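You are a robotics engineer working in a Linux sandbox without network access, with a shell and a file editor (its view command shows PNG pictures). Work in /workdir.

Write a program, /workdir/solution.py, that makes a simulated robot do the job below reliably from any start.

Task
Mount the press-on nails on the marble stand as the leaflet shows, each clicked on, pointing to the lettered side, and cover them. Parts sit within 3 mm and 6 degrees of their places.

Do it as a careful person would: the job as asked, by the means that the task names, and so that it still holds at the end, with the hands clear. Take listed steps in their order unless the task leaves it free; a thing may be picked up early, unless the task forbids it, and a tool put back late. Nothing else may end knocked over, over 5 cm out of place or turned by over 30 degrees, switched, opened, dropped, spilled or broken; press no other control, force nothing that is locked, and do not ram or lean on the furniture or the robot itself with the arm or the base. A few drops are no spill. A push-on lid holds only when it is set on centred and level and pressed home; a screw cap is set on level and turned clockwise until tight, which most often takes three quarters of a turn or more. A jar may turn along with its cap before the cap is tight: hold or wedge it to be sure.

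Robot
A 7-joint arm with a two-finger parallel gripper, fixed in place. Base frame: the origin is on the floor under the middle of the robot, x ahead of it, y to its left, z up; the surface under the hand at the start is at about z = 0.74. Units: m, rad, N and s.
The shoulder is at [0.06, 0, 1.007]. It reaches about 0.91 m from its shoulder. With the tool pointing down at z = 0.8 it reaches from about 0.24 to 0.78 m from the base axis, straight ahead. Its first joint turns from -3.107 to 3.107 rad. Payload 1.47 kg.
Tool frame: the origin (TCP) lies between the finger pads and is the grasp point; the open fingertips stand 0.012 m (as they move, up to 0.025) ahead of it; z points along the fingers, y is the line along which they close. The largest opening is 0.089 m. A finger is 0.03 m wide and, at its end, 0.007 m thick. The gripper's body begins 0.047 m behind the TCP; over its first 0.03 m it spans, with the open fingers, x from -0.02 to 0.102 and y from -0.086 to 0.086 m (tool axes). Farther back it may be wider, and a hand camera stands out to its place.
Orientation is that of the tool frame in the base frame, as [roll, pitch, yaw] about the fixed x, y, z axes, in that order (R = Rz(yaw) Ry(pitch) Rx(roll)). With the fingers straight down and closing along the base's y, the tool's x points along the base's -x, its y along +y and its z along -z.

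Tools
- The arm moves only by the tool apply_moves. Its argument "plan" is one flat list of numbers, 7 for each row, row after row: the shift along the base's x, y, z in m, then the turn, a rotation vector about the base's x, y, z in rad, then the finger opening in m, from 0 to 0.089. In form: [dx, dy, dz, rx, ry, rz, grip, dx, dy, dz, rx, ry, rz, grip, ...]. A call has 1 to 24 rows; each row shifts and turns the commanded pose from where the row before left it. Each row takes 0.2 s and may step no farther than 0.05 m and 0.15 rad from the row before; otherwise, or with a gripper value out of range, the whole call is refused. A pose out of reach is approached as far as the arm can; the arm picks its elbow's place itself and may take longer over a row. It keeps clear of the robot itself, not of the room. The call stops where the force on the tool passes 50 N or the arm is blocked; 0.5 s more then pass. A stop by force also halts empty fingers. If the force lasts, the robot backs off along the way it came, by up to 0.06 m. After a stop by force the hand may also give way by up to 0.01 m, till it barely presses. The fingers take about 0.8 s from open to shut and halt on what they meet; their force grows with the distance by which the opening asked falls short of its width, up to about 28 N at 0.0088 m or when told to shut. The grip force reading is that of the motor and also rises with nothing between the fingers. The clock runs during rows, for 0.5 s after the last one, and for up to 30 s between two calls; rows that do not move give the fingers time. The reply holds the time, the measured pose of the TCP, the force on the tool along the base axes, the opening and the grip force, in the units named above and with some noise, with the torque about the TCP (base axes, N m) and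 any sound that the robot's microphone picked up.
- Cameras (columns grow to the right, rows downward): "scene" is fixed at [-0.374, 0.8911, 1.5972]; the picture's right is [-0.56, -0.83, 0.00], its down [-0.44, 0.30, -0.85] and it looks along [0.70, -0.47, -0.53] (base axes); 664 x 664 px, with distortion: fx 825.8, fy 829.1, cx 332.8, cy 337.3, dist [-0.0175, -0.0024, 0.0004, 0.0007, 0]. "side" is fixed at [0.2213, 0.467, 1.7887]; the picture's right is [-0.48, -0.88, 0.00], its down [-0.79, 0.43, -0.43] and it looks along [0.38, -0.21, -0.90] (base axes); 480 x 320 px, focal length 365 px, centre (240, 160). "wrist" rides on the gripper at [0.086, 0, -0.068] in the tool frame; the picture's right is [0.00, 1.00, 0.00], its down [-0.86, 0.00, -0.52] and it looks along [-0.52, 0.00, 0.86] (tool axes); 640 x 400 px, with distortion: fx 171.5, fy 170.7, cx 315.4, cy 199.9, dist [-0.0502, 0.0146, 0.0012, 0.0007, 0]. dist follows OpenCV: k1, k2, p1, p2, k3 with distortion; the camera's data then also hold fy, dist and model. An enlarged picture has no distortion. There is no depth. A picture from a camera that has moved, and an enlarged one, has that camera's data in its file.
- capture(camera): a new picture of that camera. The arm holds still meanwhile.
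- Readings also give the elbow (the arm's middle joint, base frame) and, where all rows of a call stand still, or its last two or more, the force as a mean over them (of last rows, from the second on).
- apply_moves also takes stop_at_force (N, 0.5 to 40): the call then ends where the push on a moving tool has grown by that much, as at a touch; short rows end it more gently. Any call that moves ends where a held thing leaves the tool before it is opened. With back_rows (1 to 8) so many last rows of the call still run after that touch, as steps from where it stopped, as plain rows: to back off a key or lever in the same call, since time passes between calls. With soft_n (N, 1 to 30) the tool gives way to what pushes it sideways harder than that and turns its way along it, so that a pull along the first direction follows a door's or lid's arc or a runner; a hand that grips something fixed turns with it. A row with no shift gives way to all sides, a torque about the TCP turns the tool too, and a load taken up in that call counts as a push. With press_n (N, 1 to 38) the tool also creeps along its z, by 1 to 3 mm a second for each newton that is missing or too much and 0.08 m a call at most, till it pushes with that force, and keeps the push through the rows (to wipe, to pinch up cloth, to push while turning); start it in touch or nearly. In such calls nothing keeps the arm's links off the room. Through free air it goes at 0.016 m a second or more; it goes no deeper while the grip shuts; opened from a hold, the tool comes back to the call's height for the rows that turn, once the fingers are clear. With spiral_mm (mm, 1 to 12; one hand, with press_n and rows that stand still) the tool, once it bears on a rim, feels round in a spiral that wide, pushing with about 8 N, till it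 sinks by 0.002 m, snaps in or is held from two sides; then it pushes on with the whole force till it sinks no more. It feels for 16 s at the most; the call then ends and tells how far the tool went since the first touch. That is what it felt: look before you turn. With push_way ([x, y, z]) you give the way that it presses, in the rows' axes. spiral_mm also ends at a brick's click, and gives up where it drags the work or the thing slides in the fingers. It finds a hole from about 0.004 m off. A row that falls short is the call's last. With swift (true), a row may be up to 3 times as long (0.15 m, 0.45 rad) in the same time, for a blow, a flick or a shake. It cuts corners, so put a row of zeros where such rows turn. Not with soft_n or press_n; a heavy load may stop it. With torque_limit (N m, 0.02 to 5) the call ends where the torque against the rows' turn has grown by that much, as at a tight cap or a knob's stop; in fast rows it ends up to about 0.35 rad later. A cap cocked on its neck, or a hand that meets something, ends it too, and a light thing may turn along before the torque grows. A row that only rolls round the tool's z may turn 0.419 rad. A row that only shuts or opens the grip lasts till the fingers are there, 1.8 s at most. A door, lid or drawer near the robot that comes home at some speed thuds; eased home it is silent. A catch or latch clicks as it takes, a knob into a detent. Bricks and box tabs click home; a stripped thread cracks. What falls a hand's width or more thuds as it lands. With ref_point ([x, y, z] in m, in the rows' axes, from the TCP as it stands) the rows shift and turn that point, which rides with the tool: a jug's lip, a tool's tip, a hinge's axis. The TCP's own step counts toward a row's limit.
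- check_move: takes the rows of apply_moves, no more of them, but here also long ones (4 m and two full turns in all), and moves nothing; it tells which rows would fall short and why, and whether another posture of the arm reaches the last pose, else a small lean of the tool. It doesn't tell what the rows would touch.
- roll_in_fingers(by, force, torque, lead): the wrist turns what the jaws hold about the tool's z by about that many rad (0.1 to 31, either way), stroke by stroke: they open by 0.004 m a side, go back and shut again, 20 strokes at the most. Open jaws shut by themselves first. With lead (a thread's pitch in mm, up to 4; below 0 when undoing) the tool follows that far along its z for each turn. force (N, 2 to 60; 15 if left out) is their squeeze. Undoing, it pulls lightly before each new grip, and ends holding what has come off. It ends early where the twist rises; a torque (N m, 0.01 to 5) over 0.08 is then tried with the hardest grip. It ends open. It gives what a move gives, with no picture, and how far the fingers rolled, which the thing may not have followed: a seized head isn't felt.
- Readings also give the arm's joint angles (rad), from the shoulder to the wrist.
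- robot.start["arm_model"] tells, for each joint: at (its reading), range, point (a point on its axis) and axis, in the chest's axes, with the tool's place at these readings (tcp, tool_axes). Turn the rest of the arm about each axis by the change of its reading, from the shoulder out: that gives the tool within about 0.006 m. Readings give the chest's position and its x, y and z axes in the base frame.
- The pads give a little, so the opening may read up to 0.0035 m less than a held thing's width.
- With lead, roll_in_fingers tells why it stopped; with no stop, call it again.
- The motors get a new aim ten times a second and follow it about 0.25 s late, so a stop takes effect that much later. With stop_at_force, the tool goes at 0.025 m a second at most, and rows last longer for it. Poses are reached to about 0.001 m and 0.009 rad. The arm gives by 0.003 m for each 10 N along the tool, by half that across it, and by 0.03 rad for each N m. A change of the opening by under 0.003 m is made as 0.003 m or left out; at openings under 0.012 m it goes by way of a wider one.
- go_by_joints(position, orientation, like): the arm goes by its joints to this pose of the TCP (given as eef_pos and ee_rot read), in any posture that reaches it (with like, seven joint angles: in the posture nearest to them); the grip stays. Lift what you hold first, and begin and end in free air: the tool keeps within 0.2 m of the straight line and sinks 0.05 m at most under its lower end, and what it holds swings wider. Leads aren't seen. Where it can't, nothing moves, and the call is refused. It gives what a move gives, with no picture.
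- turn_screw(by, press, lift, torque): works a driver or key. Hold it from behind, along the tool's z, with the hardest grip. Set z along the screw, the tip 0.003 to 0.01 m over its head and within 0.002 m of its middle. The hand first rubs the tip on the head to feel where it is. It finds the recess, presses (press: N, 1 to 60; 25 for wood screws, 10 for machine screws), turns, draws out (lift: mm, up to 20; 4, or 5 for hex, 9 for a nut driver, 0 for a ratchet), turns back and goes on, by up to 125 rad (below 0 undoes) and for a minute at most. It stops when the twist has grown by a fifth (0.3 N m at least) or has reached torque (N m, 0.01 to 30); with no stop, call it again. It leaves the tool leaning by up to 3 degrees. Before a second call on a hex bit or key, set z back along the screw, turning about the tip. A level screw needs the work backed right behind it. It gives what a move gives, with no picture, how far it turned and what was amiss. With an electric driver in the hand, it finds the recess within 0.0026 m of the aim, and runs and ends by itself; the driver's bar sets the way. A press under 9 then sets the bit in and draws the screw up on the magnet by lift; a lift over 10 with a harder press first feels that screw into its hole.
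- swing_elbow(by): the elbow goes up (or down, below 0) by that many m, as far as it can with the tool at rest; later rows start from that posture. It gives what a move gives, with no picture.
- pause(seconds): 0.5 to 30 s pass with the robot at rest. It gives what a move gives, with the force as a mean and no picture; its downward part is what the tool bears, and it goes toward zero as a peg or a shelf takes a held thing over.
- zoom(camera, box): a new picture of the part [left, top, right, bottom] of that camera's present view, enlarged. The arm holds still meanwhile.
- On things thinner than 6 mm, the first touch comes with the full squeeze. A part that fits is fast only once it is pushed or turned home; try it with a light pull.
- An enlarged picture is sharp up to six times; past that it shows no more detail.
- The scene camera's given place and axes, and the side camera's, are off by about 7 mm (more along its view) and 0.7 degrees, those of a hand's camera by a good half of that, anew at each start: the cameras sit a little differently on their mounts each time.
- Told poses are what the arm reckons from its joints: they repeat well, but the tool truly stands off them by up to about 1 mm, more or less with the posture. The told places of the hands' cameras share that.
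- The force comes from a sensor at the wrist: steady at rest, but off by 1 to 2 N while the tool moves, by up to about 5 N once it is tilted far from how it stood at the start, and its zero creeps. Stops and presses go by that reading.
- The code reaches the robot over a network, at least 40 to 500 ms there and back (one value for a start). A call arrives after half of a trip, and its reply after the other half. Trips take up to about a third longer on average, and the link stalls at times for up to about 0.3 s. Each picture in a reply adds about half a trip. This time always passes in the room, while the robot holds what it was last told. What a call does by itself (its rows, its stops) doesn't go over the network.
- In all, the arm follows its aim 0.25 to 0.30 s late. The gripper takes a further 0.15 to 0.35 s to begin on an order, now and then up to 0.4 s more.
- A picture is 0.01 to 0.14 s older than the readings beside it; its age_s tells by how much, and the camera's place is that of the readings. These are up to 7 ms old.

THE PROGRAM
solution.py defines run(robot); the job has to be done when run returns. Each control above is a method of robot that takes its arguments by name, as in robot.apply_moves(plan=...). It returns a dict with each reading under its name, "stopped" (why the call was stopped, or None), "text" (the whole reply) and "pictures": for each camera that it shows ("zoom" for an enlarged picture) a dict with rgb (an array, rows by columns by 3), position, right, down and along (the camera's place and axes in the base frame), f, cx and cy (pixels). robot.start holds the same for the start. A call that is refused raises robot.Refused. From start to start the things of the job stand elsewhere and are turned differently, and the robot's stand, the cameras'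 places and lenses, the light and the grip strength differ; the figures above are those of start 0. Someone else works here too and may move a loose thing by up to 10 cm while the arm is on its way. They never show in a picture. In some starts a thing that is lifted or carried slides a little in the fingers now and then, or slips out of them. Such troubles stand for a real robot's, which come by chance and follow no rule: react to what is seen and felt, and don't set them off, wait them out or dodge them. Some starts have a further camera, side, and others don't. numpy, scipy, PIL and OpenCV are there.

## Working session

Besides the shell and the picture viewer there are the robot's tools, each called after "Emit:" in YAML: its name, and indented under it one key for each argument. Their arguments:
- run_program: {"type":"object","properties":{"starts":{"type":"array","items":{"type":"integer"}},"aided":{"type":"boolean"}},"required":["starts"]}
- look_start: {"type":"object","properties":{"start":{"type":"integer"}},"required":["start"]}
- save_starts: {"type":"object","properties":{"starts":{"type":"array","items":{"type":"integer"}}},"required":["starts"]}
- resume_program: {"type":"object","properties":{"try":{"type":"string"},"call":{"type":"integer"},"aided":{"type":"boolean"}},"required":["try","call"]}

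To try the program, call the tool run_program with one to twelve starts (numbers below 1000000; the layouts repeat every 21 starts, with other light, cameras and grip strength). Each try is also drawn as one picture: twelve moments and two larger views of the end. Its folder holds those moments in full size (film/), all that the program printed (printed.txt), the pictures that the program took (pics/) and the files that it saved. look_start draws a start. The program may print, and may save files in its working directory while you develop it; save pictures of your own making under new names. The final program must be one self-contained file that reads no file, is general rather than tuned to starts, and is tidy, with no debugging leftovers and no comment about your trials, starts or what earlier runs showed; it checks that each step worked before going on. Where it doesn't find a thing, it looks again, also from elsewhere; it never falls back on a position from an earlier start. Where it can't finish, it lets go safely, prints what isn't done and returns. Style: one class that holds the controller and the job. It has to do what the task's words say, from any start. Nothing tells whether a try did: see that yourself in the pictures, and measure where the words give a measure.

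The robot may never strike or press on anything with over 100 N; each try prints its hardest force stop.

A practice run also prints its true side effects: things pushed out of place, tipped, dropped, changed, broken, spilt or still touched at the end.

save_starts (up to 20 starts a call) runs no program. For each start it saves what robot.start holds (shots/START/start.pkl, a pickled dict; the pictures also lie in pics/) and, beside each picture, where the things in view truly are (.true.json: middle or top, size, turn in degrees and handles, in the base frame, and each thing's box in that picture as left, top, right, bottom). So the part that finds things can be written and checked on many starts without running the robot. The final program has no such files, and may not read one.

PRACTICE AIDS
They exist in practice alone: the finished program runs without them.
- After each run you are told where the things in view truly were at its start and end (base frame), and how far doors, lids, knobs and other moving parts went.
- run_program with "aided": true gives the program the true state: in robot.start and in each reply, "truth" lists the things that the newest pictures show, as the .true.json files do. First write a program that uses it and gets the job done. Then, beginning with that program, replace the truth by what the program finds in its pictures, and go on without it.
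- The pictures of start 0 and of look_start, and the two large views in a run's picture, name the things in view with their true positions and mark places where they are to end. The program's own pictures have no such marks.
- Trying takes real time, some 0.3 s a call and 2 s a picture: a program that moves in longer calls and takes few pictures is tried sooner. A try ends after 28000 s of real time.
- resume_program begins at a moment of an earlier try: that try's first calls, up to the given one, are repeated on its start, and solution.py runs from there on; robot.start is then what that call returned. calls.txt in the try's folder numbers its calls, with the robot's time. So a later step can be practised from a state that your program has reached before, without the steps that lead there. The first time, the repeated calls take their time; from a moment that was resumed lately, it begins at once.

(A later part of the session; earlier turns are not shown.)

```bash
cd /workdir && cat src/d_vision.py src/e_survey.py
```

```text
    # ---- Colours

    def set_balance(self, views):
        """Takes the pale green table top as the reference for colour and brightness."""
        pixels = np.vstack([view.rgb[::6, ::6].reshape(-1, 3) for view in views]) + 1
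        tint = np.log(pixels[:, [0, 2]] / pixels[:, 1:2])
        greenish = (tint.sum(1) < -0.06) & (tint[:, 0] < 0.05) & (tint[:, 1] < 0.1)
        table = pixels[np.linalg.norm(tint - np.median(tint[greenish], 0), axis=1) < 0.04]
        self.balance = (TABLE_TINT / np.median(table / table[:, 1:2], 0)).astype(np.float32)
        self.dim = 0.5 * np.median(table[:, 1])

    def classes(self, view):
        """The colour class of each pixel."""
        if view.classes is None:
            rgb = cv2.GaussianBlur(view.rgb * self.balance, (0, 0), 1.0)
            tone = np.log(rgb + 8)
            red, blue = (np.clip(100 * (tone[..., i] - tone[..., 1]) + 128.5, 0, 255).astype(np.uint8) for i in (0, 2))
            view.classes = NEAREST_COLOUR[red, blue]
            view.classes[(view.classes == CLASS["white"]) & (rgb[..., 1] < self.dim)] = CLASS["dark"]
        return view.classes

    def coloured(self, view, colours):
        return np.isin(self.classes(view), [CLASS[name] for name in colours])

    def silhouette(self, view, pieces):
        mask = np.zeros(view.rgb.shape[:2], np.uint8)
        place, axes = self.eye(view)
        for piece in pieces:
            depth = (piece - place) @ axes[:, 2] - 0.03
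            front, back = piece[depth > 0, None], piece[None, depth <= 0]
            share = depth[depth > 0, None] / (depth[depth > 0, None] - depth[None, depth <= 0])
            if len(front):
                paint(mask, self.project(view, np.vstack([front[:, 0], *(front + (back - front) * share[..., None])])))
        return mask

    @staticmethod
    def fingers(view):
        half, tip = view.opening / 2 / MM, fingertip(view.opening) / MM
        shape = np.array([(x, half + y, tip + z) for x in (-16, 16)
                          for y, z in ((0, 1), (9, 1), (0, -40), (24, -40), (52, -70))]) * MM
        return [(shape * (1, side, 1)) @ view.tool.T + view.tcp for side in (-1, 1)]

    def sightings(self, view):
        """Patches that have the colour and the size of a part and do not belong to a known thing.

        The knob of a cover that has fallen may be lower, and in front of the leaflet.
        """
        place, axes = self.eye(view)
        centre = self.ground_point(view, np.array(view.rgb.shape[1::-1]) / 2, self.table)
        scale = view.f * MM / ((centre - place) @ axes[:, 2])
        taken, leaflet = (cv2.dilate(self.silhouette(view, [piece for thing in things for piece in corners(thing)]),
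                                     disc(3 * scale)) for things in (self.things(), [self.leaflet]))
        taken |= self.silhouette(view, self.fingers(view))
        found = []
        for kind, (colours, thin, least, most, height) in LOOKS.items():
            mask = (self.coloured(view, colours) & (taken == 0)).astype(np.uint8)
            if kind == "cover" and self.failures["cover"]:
                height = 50
            else:
                mask[leaflet > 0] = 0
            if kind == "white":
                mask[cv2.dilate(self.pale_ground(view), disc(6 * scale)) > 0] = 0
            mask = cv2.morphologyEx(cv2.morphologyEx(mask, cv2.MORPH_OPEN, disc(thin * scale)),
                                    cv2.MORPH_CLOSE, disc(5 * scale))
            _, _, stats, centres = cv2.connectedComponentsWithStats(mask)
            for area, pixel in zip(stats[1:, cv2.CC_STAT_AREA], centres[1:]):
                point = self.ground_point(view, pixel, self.table + height * MM)
                area = area * ((point - place) @ axes[:, 2] / view.f / MM) ** 2
                fringe = kind in NAILS and any(other.kind in NAILS and other.kind != kind and other.area > 0.1 * area
                                               and np.linalg.norm(other.place - point) < 0.018 for other in found)
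                if least < area < most and not fringe and self.on_table(point) > 0.012 \
                        and self.distance(point, self.scenery()) > -0.005:
                    found.append(Record(kind=kind, place=point, eye=place, ray=unit(point - place), area=area))
        return found

    def pale_ground(self, view):
        """Where the marble or a glare on the cover could be taken for something white."""
        stand = self.stand
        mask = self.silhouette(view, corners(stand, [cuboid(*MARBLE), cuboid(*PLATE)]))
        mask[self.silhouette(view, corners(stand, [cuboid(*PLATE[:2], PLATE[3], PLATE[3])])) > 0] = 0
        mask |= self.silhouette(view, corners(stand, [SHAPES["hole"][0] + (i * HOLE_PITCH, 0, 0) for i in range(-2, 3)]))
        if self.cover:
            mask |= self.silhouette(view, corners(self.cover, [cuboid(*COVER[:2], COVER[3], COVER[3])]))
        return mask

    def on_table(self, point):
        """How far inside the table's edge a point lies."""
        return cv2.pointPolygonTest(self.table_top, (float(point[0]), float(point[1])), True)

    # ---- Outlines

    def outline(self, view, thing):
        """Points on a thing's outline in a picture, their pixels and the outline's normals there."""
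        place, axes = self.eye(view)
        hulls = []
        for piece in corners(thing):
            pixels = self.project(view, piece)
            order = cv2.convexHull(pixels.astype(np.float32), returnPoints=False)[:, 0]
            sides = np.roll(pixels[order], -1, 0) - pixels[order]
            hulls.append((piece[order], pixels[order], sides, unit(sides[:, ::-1] * (1, -1))))
        towards = thing.axes[:, 2] * np.sign((place - thing.place) @ thing.axes[:, 2])
        found = []
        for points, pixels, sides, normals in hulls:
            lengths = np.linalg.norm(sides, axis=1)
            marks = np.r_[0, np.cumsum(lengths)]
            along = np.arange(1.5, marks[-1], 3)
            i = np.searchsorted(marks, along) - 1
            j, share, depth = (i + 1) % len(points), (along - marks[i]) / lengths[i], (points - place) @ axes[:, 2]
            spots = pixels[i] + sides[i] * share[:, None]
            share = share * depth[i] / (share * depth[i] + (1 - share) * depth[j])
            points = points[i] + (points[j] - points[i]) * share[:, None]
            free = np.ones(len(i), bool)
            for piece, (_, others, _, outward) in zip(corners(thing), hulls):
                outside = ((spots + 2 * normals[i]) @ outward.T - (others * outward).sum(1)).max(1) > 0
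                free &= outside | (points @ towards > (piece @ towards).max() + 2.5 * MM)
            found.append(np.c_[points, spots, normals[i]][free])
        found = np.vstack(found)
        found = found[((found[:, 3:5] > 8) & (found[:, 3:5] < np.array(view.rgb.shape[1::-1]) - 8)).all(1)]
        at = found[:, 4].astype(int), found[:, 3].astype(int)
        beside = np.abs((found[:, :3] - view.tcp) @ view.tool[:, 1]) > view.opening / 2 + MM
        hidden = (self.silhouette(view, self.fingers(view))[at] > 0) & beside & (thing.kind != "fingertips")
        if self.held and self.held.kind != thing.kind:
            hidden |= cv2.dilate(self.silhouette(view, corners(self.held)), disc(9))[at] > 0
        return np.split(found[~hidden], [3, 5], 1)

    @staticmethod
    def edges(view, pixels, normals, reach, faintest):
        """How far along each normal the best edge lies, and whether there is one."""
        steps = np.arange(-reach, reach + 1)
        path = (pixels[:, None] + steps[:, None] * normals[:, None]).astype(np.float32)
        slope = np.gradient(cv2.remap(view.soft, path[..., 0], path[..., 1], cv2.INTER_LINEAR,
                                      borderMode=cv2.BORDER_REPLICATE), axis=1)
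        grey = slope.mean(2, keepdims=True)
        strength = np.sqrt((grey ** 2).sum(2) + 6 * ((slope - grey) ** 2).sum(2))
        best = (strength * np.exp(-0.5 * (steps / (0.8 * reach)) ** 2))[:, 1:-1].argmax(1) + 1
        before, peak, after = (strength[np.arange(len(best)), best + k] for k in (-1, 0, 1))
        fine = np.clip(0.5 * (before - after) / np.minimum(before - 2 * peak + after, -1e-6), -1, 1)
        return steps[best] + fine, (peak > faintest) & (peak >= np.maximum(before, after))

    def fit(self, thing, views, play, reaches=(12, 8, 5, 4), frame=np.eye(3), calibrate=False, faintest=0.08):
        """Moves a thing till its outline lies on edges; returns the share of the outline that does.

        play is how far it may be off: three shifts in mm and three turns in degrees, along the frame's axes.
        To calibrate is to correct the camera's mount too, while the slack given to a picture is taken up as far as
        it can be.  A picture with an anchor shows that part of the hand instead, and only tells of the mount.
        """
        play, gone = np.r_[np.multiply(play[:3], MM), np.multiply(play[3:], DEG)], np.zeros(6)
        if calibrate:
            play = np.concatenate([play, np.repeat([4 * MM, DEG], 3)] + [SLACK * view.slack.any() for view in views])
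            gone = np.concatenate([gone, gone] + [view.slack / SLACK for view in views])
        for reach in reaches:
            rows, misses, total = [np.zeros((0, len(play)))], [np.zeros(0)], 0
            for i, view in enumerate(views):
                points, pixels, normals = self.outline(view, view.anchor or thing)
                if len(points):
                    offsets, seen = self.edges(view, pixels, normals, reach, faintest)
                    place, axes = self.eye(view)
                    pull = np.c_[normals * view.f, -((pixels - view.centre) * normals).sum(1)] @ axes.T
                    pull /= ((points - place) @ axes[:, 2])[:, None]
                    row = np.c_[pull @ frame, np.cross(points - thing.place, pull) @ frame] * (view.anchor is None)
                    if calibrate:
                        camera = np.c_[-pull @ view.axes, -np.cross(points - place, pull) @ axes]
                        row = np.c_[row, camera, np.kron(np.eye(len(views))[i], camera)]
                    rows.append(row[seen] * play)
                    misses.append(offsets[seen])
                    total += len(points)
            rows, misses, step = np.vstack(rows), np.concatenate(misses), np.zeros(len(play))
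            for softness in (reach / 2, reach / 3, reach / 4, reach / 5):
                weights = 0.15 / (1 + ((misses - rows @ step) / softness) ** 2)
                step = np.linalg.solve(rows.T @ (rows * weights[:, None]) + np.eye(len(play)),
                                       rows.T @ (weights * misses) - gone)
            gone += step
            change = (step * play).reshape(-1, 6)
            thing.place = thing.place + frame @ change[0, :3]
            thing.axes = turn(frame @ change[0, 3:]) @ thing.axes
            if calibrate:
                self.mount_error = self.mount_error + change[1]
                for view, slack in zip(views, change[2:]):
                    view.slack = view.slack + slack
        return (np.abs(misses - rows @ step) < 1.5).sum() / max(total, 40)

    def refit(self, thing, view, play, frame, span=2):
        """The best of several fits that begin to each side of a thing's known pose, in steps as wide as its play."""
        starts = [way for way in product(range(-2, 3), repeat=2) if 0 in way or span > 2]
        steps = span * MM * np.divide(play[:2], play[0])
        guesses = [pose(thing.kind, thing.place + frame[:, :2] @ (start * steps), thing.axes) for start in starts]
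        for guess in guesses:
            guess.share = self.fit(guess, [view], play, (12, 8, 6, 5, 4), frame)
        return max(guesses, key=lambda guess: guess.share - 0.03 * np.linalg.norm(
            (guess.place - thing.place) @ frame / np.r_[steps, steps[0]]))

    def likeness(self, view, thing, evidence):
        """A map of how well a thing's colours match a picture, by the pixel at which its middle is set."""
        shrink, masks = evidence
        half = 40
        origin = self.project(view, middle(thing))
        stencil = np.zeros((2 * half + 1, 2 * half + 1, 2), np.float32)
        socket = (0, 1) if thing.kind in NAILS and thing.kind != "white" else (2, 0)
        layers = [((self.project(view, piece) - origin) * shrink + half, socket if i else (2, 0))
                  for i, piece in enumerate(corners(thing))]
        for pixels, value in layers[::-1 if (self.eye(view)[0] - thing.place) @ thing.axes[:, 2] > 0 else 1]:
            paint(stencil, pixels, value)
        return cv2.matchTemplate(cv2.copyMakeBorder(masks, *[half] * 4, cv2.BORDER_CONSTANT), stencil, cv2.TM_CCORR)

    def recognise(self, kind, near, views, known=(), attitude=None, rests=RESTS):
        """The pose of a thing that pictures show near a point, with the share of its outline that they bear out.

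        Where its attitude is given, so is its height, and one picture is enough.
        """
        if attitude is None:
            attitudes = [Rotation.from_euler("xyz", (roll, pitch, yaw), degrees=True).as_matrix()
                         for roll, pitch in rests[kind]
                         for yaw in (range(0, 360, 15) if kind in NAILS or roll else (0,))]
            grid, play = np.mgrid[-18:19:1.5, -18:19:1.5, -24:25:2], (6, 6, 6, 20, 20, 20)
        else:
            attitudes, grid, play = [attitude], np.mgrid[-12:13:0.75, -12:13:0.75, :1], (6, 6, 0, 0, 0, 10)
        grid = grid.reshape(3, -1).T * MM + near
        windows, guides = [], []
        for view in views:
            place, axes = self.eye(view)
            shrink = 1.5 / MM * ((near - place) @ axes[:, 2]) / view.f
            corner = self.project(view, near) * shrink - 72
            white, own = self.coloured(view, ["white"]), self.coloured(view, LOOKS[kind][0])
            white |= self.coloured(view, ["dark"]) & (
                cv2.morphologyEx(white.astype(np.uint8), cv2.MORPH_CLOSE, disc(6 / shrink)) > 0)
            if kind == "holder":
                boards = self.silhouette(view, [corners(board, [cuboid(295, 105, 0, 8)])[0] for board in self.boards])
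                own |= self.coloured(view, ["wood"]) & (cv2.dilate(own.astype(np.uint8), disc(6 / shrink)) > boards)
            masks = np.dstack([white if kind == "white" else own, white])
            masks[self.silhouette(view, [piece for thing in known for piece in corners(thing)]) > 0] = False
            pale = cv2.dilate(self.pale_ground(view), disc(1 / shrink)) > 0
            vague = masks & np.dstack([pale & (kind == "white"), pale])
            masks &= ~vague
            guide = masks[..., 0] | (masks[..., 1] & (kind in NAILS))
            guide = cv2.morphologyEx(guide.astype(np.float32), cv2.MORPH_CLOSE, disc(2 / shrink))
            guides.append(Record(**{**vars(view), "soft": np.dstack([cv2.GaussianBlur(3 * guide, (0, 0), 2)] * 3)}))
            masks = cv2.warpAffine((masks + 0.45 * vague - 0.4).astype(np.float32), np.c_[np.eye(2) * shrink, -corner],
                                   (144, 144))
            windows.append((view, (shrink, masks), corner))

        def scores(thing, points):
            total = 0
            for view, evidence, corner in windows:
                at = np.clip(self.project(view, points) * evidence[0] - corner + 0.5, 0, 143).astype(int)
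                total = total + self.likeness(view, thing, evidence)[at[:, 1], at[:, 0]]
            return total

        def sunk(thing):
            return (self.table - np.vstack(corners(thing))[:, 2].min()) / MM - 3

        guesses = []
        for axes in attitudes:
            guess = pose(kind, near, axes)
            guess.place += near - middle(guess)
            found = scores(guess, grid) - 50 * np.maximum(0, sunk(guess) + (near[2] - grid[:, 2]) / MM)
            guess.place, guess.score = guess.place + grid[found.argmax()] - near, found.max()
            guesses.append(guess)
        guesses.sort(key=lambda guess: -guess.score)
        rests = {tuple(guess.axes[2].round(2)): guess for guess in guesses[::-1]}.values() if kind == "white" else ()
        guesses = [pose(kind, guess.place, guess.axes) for guess in dict.fromkeys([*guesses[:5], *rests]) for _ in range(2)]
        for rank, guess in enumerate(guesses):
            if rank % 2 == 0:
                self.fit(guess, guides, play, (24, 16, 10))
            guess.share = self.fit(guess, views, play, (14, 10, 8, 6, 5, 4)[2 - 2 * (rank % 2):])
            guess.share -= 0.06 * max(0, sunk(guess))
            guess.score = scores(guess, middle(guess)[None])[0]
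        most = max(1.0, *(guess.score for guess in guesses))
        best = max(guesses, key=lambda guess: guess.share + guess.score / most)
        if len(views) > 1 and sunk(best) < 1:
            apart = [self.fit(pose(kind, best.place, best.axes), [view], (.4, .4, .4, 0, 0, 0), (6, 5, 4)) for view in views]
            best.share = max(best.share, np.mean(apart) - 0.05)
        return best

    def face_cover(self, cover, span, play=1.5):
        """Turns the clear cover about its knob and shifts it till its faint edges match a new picture.

        It may be off by span degrees and play mm.  Returns how well the edges match.
        """
        view = self.picture(middle(cover) - 0.045 * cover.axes[2, 2] * UP, 0.095)
        shade = cv2.GaussianBlur(np.log(view.rgb.mean(2) + 5), (0, 0), 1.2)
        slopes = np.dstack([cv2.Sobel(shade, -1, 1, 0), cv2.Sobel(shade, -1, 0, 1)]) / 8
        slopes[self.silhouette(view, self.fingers(view)) > 0] = 0
        upward, across = (2, 1) if tilt(cover) < 45 * DEG else (1, 2)
        for yaws, shifts, way in ((np.arange(-span, span, 0.5), np.arange(-play, play + 1, 1.5), across),
                                  ([0], np.arange(1.5 - play, play - 1, 0.5), 0),
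                                  (np.arange(-10, 11) / 10, np.arange(-8, 9) / 5, across)):
            yaw, shift = np.array(list(product(yaws, shifts))).T
            axes = turn(np.outer(yaw * DEG, cover.axes[:, upward])) @ cover.axes
            places = (middle(cover) - axes @ cover.axes.T @ (middle(cover) - cover.place)
                      + axes[:, :, way] * shift[:, None] * MM)
            pixels = self.project(view, COVER_WIRES.reshape(-1, 3) @ axes.transpose(0, 2, 1) + places[:, None])
            slope = cv2.remap(slopes, pixels.astype(np.float32), None, cv2.INTER_LINEAR).reshape(len(axes), -1, 10, 2)
            normal = unit((pixels[:, 9::10] - pixels[:, ::10])[..., ::-1] * (1, -1))
            strength = np.linalg.norm(slope, axis=-1).mean(2)
            agreement = (slope.mean(2) * normal).sum(-1) / (strength + 0.002)
            score = ((agreement ** 2 - 0.15) * (strength > 0) / (1 + (strength / 0.05) ** 2)).mean(1)
            cover.place, cover.axes = places[score.argmax()], axes[score.argmax()]
        return 4 * score.max()

    # ---- The lie of the table

    def overhead(self, views, height, weights):
        """A map, seen from straight above, of the weights of the colours that pictures show at a height."""
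        values = np.array([weights.get(name, 0) for name in COLOURS], np.float32)
        ground = np.dstack([MAP_GRID, np.full(MAP_GRID.shape[:2], self.table + height * MM)])
        total, count = np.zeros((2, *ground.shape[:2]), np.float32)
        for view in views:
            pixels = self.project(view, ground).astype(np.float32)
            open_view = 1 - self.silhouette(view, self.fingers(view)).astype(np.float32)
            total += cv2.remap(values[self.classes(view)] * open_view, pixels, None, cv2.INTER_LINEAR)
            count += cv2.remap(open_view, pixels, None, cv2.INTER_LINEAR)
        return total / np.maximum(count, 1)

    def search_map(self, kind, chart, boxes, yaws):
        """Where a pattern of boxes (length, width, offset across, weight) matches a map best, and how well."""
        size = int(max(box[0] for box in boxes) * MM / MAP_STEP * 0.6) + 10
        padded = cv2.copyMakeBorder(chart, size, size, size, size, cv2.BORDER_CONSTANT)
        best = -np.inf, None
        for yaw in yaws:
            axes = turn((yaw - 90) * DEG * UP)
            stencil = np.zeros((2 * size + 1,) * 2, np.float32)
            for length, width, offset, weight in boxes:
                points = (cuboid(length, width, 0, 0) + (0, offset * MM, 0)) @ axes.T
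                paint(stencil, points[:, :2] / MAP_STEP + size, weight)
            _, score, _, (column, row) = cv2.minMaxLoc(cv2.matchTemplate(padded, stencil / np.abs(stencil).sum(),
                                                                         cv2.TM_CCORR))
            if score > best[0]:
                best = score, pose(kind, [*MAP_GRID[row, column], self.table], axes)
        return best

    @staticmethod
    def patches(chart, least):
        """The outlines of the patches of a map that cover at least so many square metres."""
        outlines = cv2.findContours((chart > 0.5).astype(np.uint8), cv2.RETR_EXTERNAL, cv2.CHAIN_APPROX_SIMPLE)[0]
        return [MAP_GRID[outline[:, 0, 1], outline[:, 0, 0]].astype(np.float32) for outline in outlines
                if cv2.contourArea(outline) * MAP_STEP ** 2 > least]

    def map_stand(self, views):
        """Finds the stand; its y axis points away from the lettered side, which faces the robot."""
        chart = self.overhead(views, MARBLE[3], {"white": 1, "dark": 1})
        score, stand = self.search_map("marble", chart, [(MARBLE[0] + 50, MARBLE[1] + 50, 0, -1), (*MARBLE[:2], 0, 1)],
                                       range(-90, 90, 4))
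        if score < 0.25 or self.on_table(stand.place) < 0:
            raise Setback("the stand was not found")
        self.fit(stand, views, (8, 8, 0, 0, 0, 3), (10, 6))
        stand = pose("stand", stand.place, stand.axes)
        self.fit(stand, views, (4, 4, 0, 0, 0, 2), (10, 8, 6, 4), calibrate=not self.calibrated)
        self.place_stand(stand)

    def place_stand(self, stand):
        """Takes a new pose for the stand, and for all that sits on it."""
        for thing in self.things():
            if thing.seat is not None:
                twist = stand.axes @ self.stand.axes.T
                thing.place, thing.axes = stand.place + twist @ (thing.place - self.stand.place), twist @ thing.axes
        self.stand = stand

    def map_table(self, views):
        """Finds the table's edges and the large things that the hand has to keep clear of."""
        chart = cv2.morphologyEx(self.overhead(views, 0, {"table": 1, "mat": 1}), cv2.MORPH_OPEN, disc(9))
        self.table_top = cv2.convexHull(max(self.patches(chart, 0), key=cv2.contourArea))
        inside = paint(np.zeros(chart.shape, np.float32), (self.table_top[:, 0] - MAP_GRID[0, 0]) / MAP_STEP)
        self.clutter, self.boards = [], []
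        for patch in self.patches(self.overhead(views, 0, {"cloth": 2}) * inside, 0.003):
            centre, (length, width), yaw = cv2.minAreaRect(patch)
            heap = pose("cloth", [*centre, self.table], turn(yaw * DEG * UP))
            self.clutter.append(self.solid(heap, length / MM, width / MM, 0, 85, 0.3 * min(length, width) / MM))
        chart = self.overhead(views, BOARD[3], {"wood": 1, "holder": 1}) * inside
        for _ in range(2):
            score, board = self.search_map("board", chart, [(BOARD[0] + 20, BOARD[1] + 20, 0, -1), (*BOARD[:2], 0, 1)],
                                           range(-90, 90, 4))
            if score > 0.45:
                self.fit(board, views, (6, 6, 0, 0, 0, 3), (8, 5, 4))
                self.boards.append(board)
                paint(chart, (corners(board)[0][:, :2] - MAP_GRID[0, 0]) / MAP_STEP, 0)
        chart = self.overhead(views, 0, {"white": 1, "dark": 1, "table": -1}) * inside
        _, self.leaflet = self.search_map("leaflet", chart, [(LEAFLET[0] + 60, 60, 0, -1), (LEAFLET[0], 30, 15, 1)],
                                          range(-45, 46, 3))
        self.fit(self.leaflet, views, (10, 10, 0, 0, 0, 3), (10, 6, 4))
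```

```bash
cd /workdir && cat src/x_cover.py; echo ------; cat x_run.py; echo ------; cat src/dev_log.py; echo -----; cat k7.py; cat u7.py; ls runs | tail -15; df -h /workdir | tail -1
```

```text
class CoverChaos(Dev):
    left = 3
    def loose(self): return [self.cover] if self.cover.seat is None else []
    def review(self): return True
    def undone(self): return ["cover"] * bool(self.free_seats("cover"))
    def insert(self, seat):
        if not self.left: return super().insert(seat)
        self.left -= 1
        r = self.rng; thing = self.held
        place = self.stand.place + self.stand.axes @ (r.uniform(-.04, .04), r.uniform(-.06, .12), r.uniform(.07, .1))
        axes = self.stand.axes @ turn([0, 0, r.uniform(-.4, .4)]) @ turn([r.choice([-1, 1]) * r.uniform(0.1, .6), 0, 0])
        self.travel(*self.hand_pose(place, axes))
        self.log('CHAOS drop', brief(thing)); print('forced drop')
        self.held = None; self.set_grip(0.04); self.settle(); self.settle()
        self.failures['cover'] = 0; self.failures['search'] = 6
        raise self.lose(thing, 'was dropped on purpose')
def Dev_factory(robot):
    d = CoverChaos(robot)
    d.rng = np.random.default_rng(int(abs(robot.start['eef_pos'][0] * 1e6 + robot.start['eef_pos'][1] * 1e5)) + 1)
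    return d
------

class Chaos(Dev):
    """Dev only: lets things fall at chosen moments."""
    fuse = None
    def hold(self, thing):
        new = self.held is None
        super().hold(thing)
        key = 'nail' if thing.kind in NAILS else thing.kind
        if new:
            self.fuse = None
            if self.drops[key] > 0 and thing.seat is None and self.rng.random() < self.odds[key]:
                self.fuse = int(self.rng.integers(*self.span[key])); self.key = key
    def hop(self, tcp, axes, joints):
        if self.held is None or self.fuse is None: return super().hop(tcp, axes, joints)
        self.fuse -= 1
        far = np.linalg.norm(tcp - self.tcp)
        if self.fuse > 0 or far < 0.03 and self.fuse > -1 or self.key == 'cover' and np.linalg.norm((tcp - self.tcp)[:2]) < .03: return super().hop(tcp, axes, joints)
        thing, self.fuse = self.held, None
        self.drops[self.key] -= 1
        share = self.rng.uniform(.2, .9)
        self.move(self.tcp + share * (tcp - self.tcp), turn(share * rotvec(axes @ self.axes.T)) @ self.axes)
        self.log('CHAOS drop', brief(thing)); print('forced drop', thing.kind)
        self.held = None; self.grip = self.width + 0.012
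        way = unit(tcp - self.tcp) * 0.02
        self.rows(way * 3, count=3); self.settle()
        raise self.lose(thing, 'was dropped on purpose')
def Dev_factory(robot):
    d = Chaos(robot)
    d.rng = np.random.default_rng(int(abs(robot.start['eef_pos'][0] * 1e6 + robot.start['eef_pos'][1] * 1e5)) + SEED)
    d.drops, d.odds, d.span = dict(DROPS), ODDS, SPAN
    return d
SEED = 2
DROPS = dict(holder=1, nail=2, cover=1); ODDS = dict(holder=.25, nail=.3, cover=1); SPAN = dict(holder=(1, 4), nail=(1, 4), cover=(1, 2))
------


import pickle, time, traceback
np.set_printoptions(suppress=True, linewidth=200, precision=2)
def brief(x):
    if isinstance(x, Thing):
        return '<%s %s rpy%s s%.2f%s>' % (x.kind, (x.place*1e3).round(1), Rotation.from_matrix(x.axes).as_euler('xyz', degrees=True).round(1), x.share, '' if x.seat is None else ' seat%d' % x.seat)
    if isinstance(x, Record):
        if hasattr(x, 'rgb'): return 'v%d' % x.n
        if hasattr(x, 'put'): return 'grasp(w%.1f o%.1f tcp%s lean%.0f put%s c%.1f)' % (x.width*1e3, x.opening*1e3, (x.tcp*1e3).round(1), -np.degrees(np.arcsin(x.axes[2,0])), None if x.put is None else round(x.put/DEG), x.cost)
        return 'rec'
    if isinstance(x, np.ndarray): return str((x*1e3).round(1)) if x.shape == (3,) else 'arr'
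    if isinstance(x, (list, tuple)): return '[' + ' '.join(brief(y) for y in x[:3]) + (' ..]' if len(x) > 3 else ']')
    if isinstance(x, float): return '%.4g' % x
    return str(x) if not callable(x) else 'fn'
class Dev(NailDisplay):
    n = 0; depth = 0; t = 0; calls = 0; quiet = 0
    out = None; shares = []
    def log(self, *a):
        if Dev.out is None: Dev.out = open('log.txt', 'w')
        print('%6.1f #%d %s' % (self.t, self.calls, ' ' * self.depth), *a, file=Dev.out, flush=True)
    def read(self, reply):
        self.t = reply.get('time', 0)
        if reply.get('heard') or reply.get('stopped'): self.log('!', reply.get('heard'), (reply.get("stopped") or "").replace("stopped in ", "").replace("the force on the tool", "F")[:38], (np.array(reply['eef_pos'])*1e3).round(1), np.array(reply['ft_force']), 'w%.1f' % (reply['width']*1e3))
        super().read(reply)
    def view(self, shot, tcp, axes, opening):
        self.n += 1
        held = self.held and pose(self.held.kind, self.held.place, self.held.axes)
        pickle.dump(dict(shot={k: (cv2.imencode('.png', v)[1] if k == 'rgb' else v) for k, v in shot.items()}, tcp=tcp, axes=axes, opening=opening, joints=self.joints, tag=self.task, truth=self.truth,
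                         state=dict({k: getattr(self, k) for k in 'balance dim table_top table mount_error clutter haze'.split()},
                                    **{k: (lambda x: x and vars(x))(getattr(self, k)) for k in ('stand', 'cover', 'leaflet', 'held')},
                                    **{k: [vars(x) for x in getattr(self, k)] for k in ('parts', 'boards')})), open('v%03d.pkl' % self.n, 'wb'))
        v = super().view(shot, tcp, axes, opening); v.n = self.n
        return v
    def fit(self, thing, views, play, *a, **k):
        before = pose(thing.kind, thing.place, thing.axes)
        share = super().fit(thing, views, play, *a, **k)
        self.shares.append(share)
        if not self.quiet:
            self.log('fit', thing.kind, brief(views), 's%.2f' % share, 'd', ((thing.place - before.place)*1e3).round(2), (rotvec(thing.axes @ before.axes.T)/DEG).round(2), *(['mount', self.mount_error/np.repeat([MM, DEG], 3)] if k.get('calibrate') else []))
        return share
    def recognise(self, kind, near, views, known=(), attitude=None, rests=RESTS):
        self.quiet += 1; r = super().recognise(kind, near, views, known, attitude, rests); self.quiet -= 1
        self.log('recognise', brief(views), brief(r), 'd', ((middle(r) - near)*1e3).round(2), '' if attitude is None else 'dyaw %.1f' % (rotvec(r.axes @ attitude.T)[2]/DEG))
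        return r
    def refit(self, thing, view, play, frame, span=2):
        self.quiet += 1; r = super().refit(thing, view, play, frame, span); self.quiet -= 1
        self.log('refit', brief(view), brief(r), 'd', ((r.place - thing.place)*1e3).round(2), (rotvec(r.axes @ thing.axes.T)/DEG).round(1)); return r
    def face_cover(self, cover, span, play=1.5):
        a = pose('cover', cover.place, cover.axes); r = super().face_cover(cover, span, play)
        self.log('face_cover v%d' % self.n, brief(cover), 'w%.2f' % r, 'd', ((middle(cover) - middle(a))*1e3).round(2), (rotvec(cover.axes @ a.axes.T)/DEG).round(1)); return r
    def check_seats(self):
        self.quiet += 1; self.shares = []; super().check_seats(); self.quiet -= 1; self.log('seats best', max(self.shares, default=0))
    def hold(self, thing):
        super().hold(thing); self.log('hold', (thing.place_in_hand*1e3).round(2), 'w%.1f' % (self.width*1e3), brief(thing))
    pressing = None
    def press(self):
        self.pressing = self.tcp
        try: return super().press()
        finally: self.pressing = None
    def rows(self, *a, **k):
        r = super().rows(*a, **k)
        if self.pressing is not None: self.log('bear', ((self.tcp - self.pressing)*1e3).round(1), self.wrench)
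        return r
    def hop(self, tcp, axes, joints):
        self.aim = (self.joints, joints, self.tcp, tcp); return super().hop(tcp, axes, joints)
    def reach(self, tcp, axes=None, within=0.6 * MM):
        t0 = self.t; super().reach(tcp, axes, within); self.log('reach %.0fs' % (self.t - t0), (tcp*1e3).round(1), 'err', ((self.tcp - tcp)*1e3).round(2), '' if axes is None else (rotvec(self.axes @ axes.T)/DEG).round(2))
    def feel_down(self, depth, force=2.5, step=MM):
        a = self.tcp; r = super().feel_down(depth, force, step); self.log('feel_down %.1f' % (depth*1e3), r, ((self.tcp - a)*1e3).round(2), self.wrench[:3]); return r
def traced(name):
    plain = getattr(Dev, name)
    def f(self, *a, **k):
        self.log(name, *[brief(x) for x in a]); self.depth += 1; t0 = time.process_time()
        try:
            r = plain(self, *a, **k)
            if r is not None and name not in ('survey', 'calibrate', 'look_in_hand'): self.log('->', brief(r), 'cpu %.1f' % (time.process_time() - t0))
            return r
        except Setback as e:
            self.log('SETBACK', e); raise
        except Exception as e:
            self.log('ERROR', traceback.format_exc()[-600:]); raise
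        finally: self.depth -= 1
    setattr(Dev, name, f)
for name in 'survey calibrate search inspect note plan pick release set_aside insert line_up check_seats make_room nudge shift press confirm mount push_home straighten let_go retreat review'.split(): traced(name)
def run(robot):
    pickle.dump(dict(robot.start), open('start.pkl', 'wb'))
    Dev.truth = None
    d = globals().get("Dev_factory", Dev)(robot)
    def counted(name):
        plain = getattr(robot, name)
        def f(**k):
            try: r = plain(**k)
            except robot.Refused as e: d.log('REFUSED', name, str(e)[:30], *d.aim); raise
            d.calls += 1
            if name == 'zoom': d.truth = r.get('truth')
            return r
        setattr(robot, name, f)
    for name in ('apply_moves', 'go_by_joints', 'pause', 'zoom'): counted(name)
    try: d.work()
    except Exception: print(traceback.format_exc()[-700:])
    print('t %.0f calls %d pics %d cpu %.0f' % (d.t, d.calls, d.n, time.process_time()))
-----
from u7 import *
run=sys.argv[1]; ims=[]
for n in map(int,sys.argv[2:]):
    j,v=load(run,n); T=things(v)
    c=[q for q in T if 'cover' in q['name']]; s=[q for q in T if 'marble' in q['name']]
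    print(n,'cover true',c and (np.array(c[0]['centre'])*1e3,{k:c[0][k] for k in c[0] if k not in('centre','name','box','size')}),'model',j.cover and (j.cover.place+j.cover.axes[:,2]*.042)*1e3,'stand true',s and np.array(s[0]['centre'])*1e3,j.stand.place*1e3)
    im=draw(j,v,[j.cover,j.stand],run[4:])
    if j.cover:
        for u in j.project(v,COVER_WIRES.reshape(-1,3)[::3]@j.cover.axes.T+j.cover.place): cv2.circle(im,tuple(np.round(u*640/v.rgb.shape[1]).astype(int).tolist()),1,(255,255,0),-1)
    ims.append(im)
mont(ims,'m.png',3,520)
from dbg import *
import sys,re
from scipy.optimize import least_squares
def things(v):
    T=v.truth; return T['things'] if isinstance(T,dict) else T
def corr(j,v,t,reach=4):
    P,px,n=j.outline(v,t); off,seen=j.edges(v,px,n,reach,.08); k=seen&(abs(off)<2.5)
    return (P[k]-t.place)@t.axes,px[k]+off[k,None]*n[k],n[k]
def gather(run):
    j=None; L=open('runs/'+run+'/log.txt').read()
    n0=int(re.findall(r'fit stand \[v(\d+) [^\n]*mount',L)[-1]); V=[]
    for n in range(n0-1,n0+8): j,v=load(run,n,j); V.append(v)
    s=pose('stand',j.stand.place,j.stand.axes); j.fit(s,V[1:],(4,4,0,0,0,2),(20,14,10,7,5,4,4),calibrate=True); m0=j.mount_error.copy(); D=[]
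    for v in V[1:]:
        c=pose('stand',s.place,s.axes); j.fit(c,[v],(3,3,3,1,1,2),(8,5,4)); D.append((v,)+corr(j,v,c))
    t=pose('fingertips',V[0].tcp,V[0].tool); j.fit(t,[V[0]],(2,2,0,0,0,0),(24,16,10,6,4),V[0].tool); F=(V[0],)+corr(j,V[0],t)
    H=[]; table=j.table
    for a,b,rest in re.findall(r'recognise \[v(\d+) v(\d+)\] <holder ([^\n]*)',L):
        x=[float(q) for q in re.findall(r'-?\d+\.\d*',rest)]
        if abs(x[3])+abs(x[4])>8 or x[6]<.7: continue
        for n in (a,b):
            j,v=load(run,int(n),j); h=pose('holder',np.array(x[:3])*MM,np.eye(3))
            T=min([q for q in things(v) if q['name']=='nail tip holder'],key=lambda q:np.linalg.norm(q['centre']-middle(h)),default=None)
            if T is None or np.linalg.norm(T['centre']-middle(h))>.01: continue
            if j.fit(h,[v],(2,2,2,0,0,0),(8,5,4))>.6: H.append((v,)+corr(j,v,h)+(np.array(T['centre'])-(0,0,.023),))
    return dict(m0=m0,s=s,D=D,F=F,H=H,table=table,true=[x for x in things(V[1]) if 'marble' in x['name']][0])
if __name__=='__main__':
    out={}
    for run in ['016_start%d'%s for s in range(6)]+['017_start%d'%s for s in range(6,18)]:
        g=gather(run)
        for d in g['D']+g['H']+[g['F']]: d[0].rgb=d[0].soft=d[0].classes=d[0].truth=None
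        g['s']=(g['s'].place,g['s'].axes); out[run]=g
    pickle.dump(out,open('cal.pkl','wb')); print(g['true'],len(g['H']))
025_start51
025_start52
025_start53
026_start49
026_start54
026_start55
026_start56
026_start57
026_start58
026_start59
026_start60
026_start61
026_start63
026_start64
026_start65
/dev/vda        252G   13G   69G  16% /
```

```bash
cd /workdir && grep -n "Setback\|cover" runs/026_start49/log.txt | tail -60 | cut -c1-220; tail -5 runs/026_start49/calls.txt
```

```text
1019:1750.3 #1445    recognise [v179 v180] <cover [548.8 196.4 720.4] rpy[26.1  0.4 59. ] s0.45> d [1.43 0.23 3.06] 
1020:1750.3 #1446    face_cover v181 <cover [647.3 170.3 764.3] rpy[ 90.   -0.  -95.4] s0.00> w0.45 d [ 8.23 -6.32  0.  ] [ -0.   -0.  -95.4]
1021:1758.8 #1452    recognise [v182 v183] <cover [575.7 153.8 714.5] rpy[-19.7   6.7  22.3] s0.39> d [-2.88 -2.47 -5.59] 
1022:1758.8 #1452    recognise [v182 v183] <cover [630.8 164.8 739.4] rpy[  49.1   -3.7 -104.4] s0.59> d [ 0.09 -0.85 -1.72] 
1023:1758.8 #1452    note <cover [630.8 164.8 739.4] rpy[  49.1   -3.7 -104.4] s0.59> [v182 v183]
1025:1758.8 #1453    face_cover v184 <cover [637.5 169.1 764.3] rpy[ 90.   -0.  -95.4] s0.00> w0.54 d [-0.57  5.58  0.  ] [ -0.   -0.  -95.4]
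1026:1758.8 #1453  mount <cover [637.5 169.1 764.3] rpy[ 90.   -0.  -95.4] s0.00>
1027:1758.8 #1453   plan <cover [637.5 169.1 764.3] rpy[ 90.   -0.  -95.4] s0.00>
1028:1758.8 #1453   make_room <cover [637.5 169.1 764.3] rpy[ 90.   -0.  -95.4] s0.00>
1029:1758.8 #1453    nudge <cover [637.5 169.1 764.3] rpy[ 90.   -0.  -95.4] s0.00>
1030:1758.8 #1453     SETBACK the cover cannot be reached
1031:1758.8 #1453    SETBACK the cover cannot be reached
1032:1758.8 #1453   SETBACK the cover cannot be reached
1035:1766.0 #1458   inspect [cover] [575.1 180.8 786.3]
1036:1771.0 #1464    recognise [v186 v187] <cover [576.2 143.6 707.3] rpy[-23.3   9.   27. ] s0.47> d [-4.01 -5.49 -8.87] 
1037:1771.0 #1464    recognise [v186 v187] <cover [622.2 152.6 728.8] rpy[  42.2   11.  -133.5] s0.60> d [ 2.02 -0.68 -0.95] 
1038:1771.0 #1464    note <cover [622.2 152.6 728.8] rpy[  42.2   11.  -133.5] s0.60> [v186 v187]
1039:1771.0 #1465     face_cover v188 <cover [619.6 151.7 727.2] rpy[ 34.3 -28.3 -86.9] s0.60> w0.37 d [-2.51 -0.95 -1.55] [-34.9  21.6  43.5]
1041:1771.0 #1466    face_cover v189 <cover [652.5 161.  764.3] rpy[ 90.   -0.  -95.1] s0.00> w0.63 d [ 6.98 -0.56  0.  ] [  0.   -0.  -95.1]
1042:1771.0 #1466  mount <cover [652.5 161.  764.3] rpy[ 90.   -0.  -95.1] s0.00>
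1043:1771.0 #1466   plan <cover [652.5 161.  764.3] rpy[ 90.   -0.  -95.1] s0.00>
1044:1771.0 #1466   make_room <cover [652.5 161.  764.3] rpy[ 90.   -0.  -95.1] s0.00>
1045:1771.0 #1466    nudge <cover [652.5 161.  764.3] rpy[ 90.   -0.  -95.1] s0.00>
1053:1795.1 #1480   inspect [cover] [585.3 179.2 786.3]
1054:1800.8 #1486    recognise [v191 v192] <cover [569.4 184.6 707.5] rpy[-1.3  9.5 -3.6] s0.33> d [-0.29 -0.26 -3.21] 
1055:1800.8 #1486    recognise [v191 v192] <cover [603.6 147.1 713.1] rpy[  32.9    6.5 -155.7] s0.49> d [-1.89 -4.49 -9.  ] 
1056:1800.8 #1487    face_cover v193 <cover [655.6 170.6 764.3] rpy[ 90.   0. -96.] s0.00> w1.05 d [9.26 2.04 0.  ] [ -0.  -0. -96.]
1057:1800.8 #1487  mount <cover [655.6 170.6 764.3] rpy[ 90.   0. -96.] s0.00>
1058:1800.8 #1487   plan <cover [655.6 170.6 764.3] rpy[ 90.   0. -96.] s0.00>
1059:1800.8 #1487   make_room <cover [655.6 170.6 764.3] rpy[ 90.   0. -96.] s0.00>
1060:1800.8 #1487    nudge <cover [655.6 170.6 764.3] rpy[ 90.   0. -96.] s0.00>
1063:1829.4 #1502     inspect [cover] [578.8 154.6 764.3]
1065:1839.3 #1513   inspect [cover] [585.6 156.9 786.3]
1066:1844.3 #1519    recognise [v196 v197] <cover [577.4 162.9 685.1] rpy[ 3.8 -2.7  4.9] s0.40> d [ -2.66   2.83 -13.63] 
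1067:1844.3 #1519    recognise [v196 v197] <cover [542.4 183.8 699. ] rpy[31.3 -0.3 50.9] s0.40> d [ -4.54   4.15 -10.45] 
1068:1844.3 #1520    face_cover v198 <cover [653.6 151.7 764.3] rpy[ 90.   -0.  -95.1] s0.00> w1.26 d [ 5.98 -0.52  0.  ] [ -0.   -0.  -95.1]
1069:1844.3 #1520  mount <cover [653.6 151.7 764.3] rpy[ 90.   -0.  -95.1] s0.00>
1070:1844.3 #1520   plan <cover [653.6 151.7 764.3] rpy[ 90.   -0.  -95.1] s0.00>
1071:1844.3 #1520   make_room <cover [653.6 151.7 764.3] rpy[ 90.   -0.  -95.1] s0.00>
1072:1844.3 #1520    nudge <cover [653.6 151.7 764.3] rpy[ 90.   -0.  -95.1] s0.00>
1076:1871.7 #1537     inspect [cover] [574.5 172.7 764.3]
1077:1878.4 #1545      recognise [v199 v200] <cover [560.9 167.8 685.5] rpy[-3.   8.9 -1.2] s0.36> d [-0.54 -0.45 -4.1 ] 
1078:1878.4 #1545      recognise [v199 v200] <cover [559.2 163.  686.1] rpy[ 11.7  -2.4 133.1] s0.40> d [-0.72 -0.83 -4.1 ] 
1079:1878.4 #1546      face_cover v201 <cover [652.4 162.7 764.3] rpy[ 90.   0. -96.] s0.00> w0.83 d [ 5.11 -1.09  0.  ] [ -0.  -0. -96.]
1080:1878.4 #1546  mount <cover [652.4 162.7 764.3] rpy[ 90.   0. -96.] s0.00>
1081:1878.4 #1546   plan <cover [652.4 162.7 764.3] rpy[ 90.   0. -96.] s0.00>
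1082:1878.4 #1546   make_room <cover [652.4 162.7 764.3] rpy[ 90.   0. -96.] s0.00>
1083:1878.4 #1546    nudge <cover [652.4 162.7 764.3] rpy[ 90.   0. -96.] s0.00>
1086:1903.3 #1560     inspect [cover] [576.4 155.6 764.3]
1088:1912.5 #1570   inspect [cover] [583.3 156.5 786.3]
1089:1917.4 #1576    recognise [v204 v205] <cover [566.  176.3 686.5] rpy[12.9  5.1 -4.2] s0.29> d [ -3.68   4.4  -13.76] 
1090:1917.4 #1576    recognise [v204 v205] <cover [537.7 185.4 697.7] rpy[32.8 -2.1 54. ] s0.41> d [ -5.64   4.97 -12.44] 
1091:1917.4 #1577    face_cover v206 <cover [651.  150.9 764.3] rpy[ 90.   -0.  -94.9] s0.00> w1.32 d [ 5.38 -1.51  0.  ] [ -0.   -0.  -94.9]
1092:1917.4 #1577  mount <cover [651.  150.9 764.3] rpy[ 90.   -0.  -94.9] s0.00>
1093:1917.4 #1577   plan <cover [651.  150.9 764.3] rpy[ 90.   -0.  -94.9] s0.00>
1094:1917.4 #1577   make_room <cover [651.  150.9 764.3] rpy[ 90.   -0.  -94.9] s0.00>
1095:1917.4 #1577    nudge <cover [651.  150.9 764.3] rpy[ 90.   -0.  -94.9] s0.00>
1096:1917.4 #1577     SETBACK the cover cannot be reached
1097:1917.4 #1577    SETBACK the cover cannot be reached
1098:1917.4 #1577   SETBACK the cover cannot be reached
1575 1917.4 s pause
1576 1917.5 s zoom
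1577 1918.3 s zoom
1578 1923.0 s apply_moves
1579 1923.8 s apply_moves
```

```bash
cd /workdir && cat e.py && cat dbg.py | head -50 && sed -n 985,1018p runs/026_start49/log.txt | cut -c1-200
```

```text
import re
def sub(f,a,b,n=1):
    s=open('src/'+f).read(); assert s.count(a)>=1,(f,a); assert n!=1 or s.count(a)==1,(f,a,s.count(a)); open('src/'+f,'w').write(s.replace(a,b))
def between(f,a,b,new):
    s=open('src/'+f).read(); i=s.index(a); k=s.index(b,i+1) if b else len(s); open('src/'+f,'w').write(s[:i]+new+s[k:])
import numpy as np, cv2, pickle, glob, os, sys, subprocess
from data import mont, Rb
subprocess.run('cd /workdir; cat src/a_head.py > _m.py; echo >> _m.py; cat src/b_motion.py src/c_camera.py src/d_vision.py src/e_survey.py src/f_grasp.py src/g_find.py src/h_job.py >> _m.py',shell=True)
from _m import *
np.set_printoptions(suppress=True,linewidth=170,precision=2)
def load(run,n,j=None):
    d='runs/'+run
    if j is None:
        r=Rb(); r.start=pickle.load(open(d+'/start.pkl','rb')); j=NailDisplay(r)
    v=pickle.load(open(d+'/v%03d.pkl'%n,'rb')); v['shot']['rgb']=cv2.imdecode(v['shot']['rgb'],1)
    st=v['state']; mk=lambda x: x and Thing(**{k:w for k,w in x.items() if k in Thing.__dataclass_fields__})
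    for k,x in st.items(): setattr(j,k,[mk(y) for y in x] if k in('parts','boards') else mk(x) if k in('stand','cover','leaflet','held') else x)
    if j.held: j.held=min([t for t in j.things() if t.kind==j.held.kind],key=lambda t:np.linalg.norm(t.place-j.held.place))
    j.tcp,j.axes,j.width=v['tcp'],v['axes'],v['opening']; j.grip=j.width
    if 'joints' in v: j.joints=v['joints']
    w=j.view(v['shot'],v['tcp'],v['axes'],v['opening']); w.truth=v['truth']; w.n=n
    return j,w
def draw(j,w,things=(),text=''):
    im=np.clip(w.rgb*(1 if j.balance is None else j.balance),0,255).astype(np.uint8).copy()
    for t in things:
        if t is None: continue
        for u in j.outline(w,t)[1][::2]: cv2.circle(im,tuple(np.round(u).astype(int).tolist()),1,(255,0,255),-1)
    cv2.putText(im,'v%d %s'%(w.n,text),(4,20),0,.7,(255,255,0),2)
    return cv2.resize(im,(640,400))
def sheet_of(items,cols=3,w=500,over=True):
    ims=[]
    for run,n in items:
        j,v=load(run,n); ims.append(draw(j,v,j.things() if over else [],run[4:]))
    mont(ims,'m.png',cols,w)
if __name__=='__main__':
    items=[];over=True
    for a in sys.argv[1:]:
        if a=='raw': over=False
        elif '_' in a: run=a
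        else: items.append((run,int(a)))
    sheet_of(items,over=over)
1701.8 #1400   inspect [cover] [574.7 183.1 786.3]
1708.0 #1407    recognise [v165 v166] <cover [565.4 149.7 710.3] rpy[-23.8  -1.  -19.9] s0.45> d [-0.64 -4.3  -8.67] 
1708.0 #1407    recognise [v165 v166] <cover [520.9 149.4 744.9] rpy[ 54.5  22.2 105.5] s0.49> d [ 0.05 -1.27 -2.38] 
1708.0 #1408    face_cover v167 <cover [650.2 155.4 764.3] rpy[ 90.   -0.  -95.1] s0.00> w0.51 d [ 1.61 -5.17  0.  ] [ -0.   -0.  -95.1]
1708.0 #1408  mount <cover [650.2 155.4 764.3] rpy[ 90.   -0.  -95.1] s0.00>
1708.0 #1408   plan <cover [650.2 155.4 764.3] rpy[ 90.   -0.  -95.1] s0.00>
1708.0 #1408   make_room <cover [650.2 155.4 764.3] rpy[ 90.   -0.  -95.1] s0.00>
1708.0 #1408    nudge <cover [650.2 155.4 764.3] rpy[ 90.   -0.  -95.1] s0.00>
1708.0 #1408     SETBACK the cover cannot be reached
1708.0 #1408    SETBACK the cover cannot be reached
1708.0 #1408   SETBACK the cover cannot be reached
1708.0 #1408  let_go
1708.0 #1408  search
1716.2 #1413   inspect [cover] [574.9 181.8 786.3]
1721.3 #1419    recognise [v169 v170] <cover [549.5 148.5 719. ] rpy[-31.9  11.3 -23.2] s0.41> d [ 1.38 -3.28 -6.9 ] 
1721.3 #1419    recognise [v169 v170] <cover [639.4 168.6 747.5] rpy[ 58.8  -4.9 -99.5] s0.53> d [ 1.49 -0.89 -2.  ] 
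1721.3 #1420    face_cover v171 <cover [649.7 156.4 764.3] rpy[ 90.   -0.  -95.9] s0.00> w0.45 d [ 1.38 -3.16  0.  ] [ -0.   -0.  -95.9]
1729.7 #1426    recognise [v172 v173] <cover [569.3 163.5 713.4] rpy[-11.3   8.7  20.6] s0.41> d [-4.55 -1.3  -6.37] 
1729.7 #1426    recognise [v172 v173] <cover [625.5 166.5 735.1] rpy[  42.5   -2.5 -105.1] s0.55> d [-1.88 -0.47 -2.11] 
1729.7 #1427    face_cover v174 <cover [642.5 154.8 764.3] rpy[ 90.   -0.  -95.7] s0.00> w0.48 d [  6.66 -11.19   0.  ] [ -0.   -0.  -95.7]
1738.2 #1433    recognise [v175 v176] <cover [571.8 178.6 712.9] rpy[-0.7  1.5 -8.6] s0.37> d [-6.47  1.57 -6.5 ] 
1738.2 #1433    recognise [v175 v176] <cover [543.5 197.4 718.2] rpy[28.1 -0.3 60.9] s0.43> d [ -6.08   2.21 -10.03] 
1738.2 #1434    face_cover v177 <cover [634.2 171.3 764.3] rpy[ 90.   -0.  -95.4] s0.00> w0.51 d [ -4.3  -10.16   0.  ] [ -0.   -0.  -95.4]
1738.2 #1434  mount <cover [634.2 171.3 764.3] rpy[ 90.   -0.  -95.4] s0.00>
1738.2 #1434   plan <cover [634.2 171.3 764.3] rpy[ 90.   -0.  -95.4] s0.00>
1738.2 #1434   make_room <cover [634.2 171.3 764.3] rpy[ 90.   -0.  -95.4] s0.00>
1738.2 #1434    nudge <cover [634.2 171.3 764.3] rpy[ 90.   -0.  -95.4] s0.00>
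1738.2 #1434     SETBACK the cover cannot be reached
1738.2 #1434    SETBACK the cover cannot be reached
1738.2 #1434   SETBACK the cover cannot be reached
1738.2 #1434  let_go
1738.2 #1434  search
1745.2 #1439   inspect [cover] [573.7 177.4 786.3]
1750.3 #1445    recognise [v179 v180] <cover [575.1 185.2 714.7] rpy[  4.1   0.9 -11.2] s0.34> d [-0.68 -0.01  4.79] 
```

```bash
cd /workdir && python3 k7.py 026_start49 181 184 189 193 198 206
```

```text
181 cover true (array([606., 177., 781.]), {'yaw': -96.0, 'tilt': 69, 'foot_top_z': [0.74, 0.823]}) model None stand true [538. 142. 753.] [539.76 143.05 736.26]
184 cover true (array([606., 177., 781.]), {'yaw': -96.0, 'tilt': 69, 'foot_top_z': [0.74, 0.823]}) model None stand true [538. 142. 753.] [539.76 143.05 736.26]
189 cover true (array([606., 177., 781.]), {'yaw': -96.0, 'tilt': 69, 'foot_top_z': [0.74, 0.823]}) model None stand true [538. 142. 753.] [539.76 143.05 736.26]
193 cover true (array([612., 170., 768.]), {'yaw': -96.0, 'tilt': 90, 'foot_top_z': [0.74, 0.796]}) model None stand true [538. 142. 753.] [539.76 143.05 736.26]
198 cover true (array([613., 155., 768.]), {'yaw': -96.0, 'tilt': 90, 'foot_top_z': [0.74, 0.796]}) model None stand true [538. 142. 753.] [539.76 143.05 736.26]
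206 cover true (array([610., 156., 768.]), {'yaw': -95.0, 'tilt': 90, 'foot_top_z': [0.74, 0.796]}) model None stand true [538. 142. 753.] [539.76 143.05 736.26]
```

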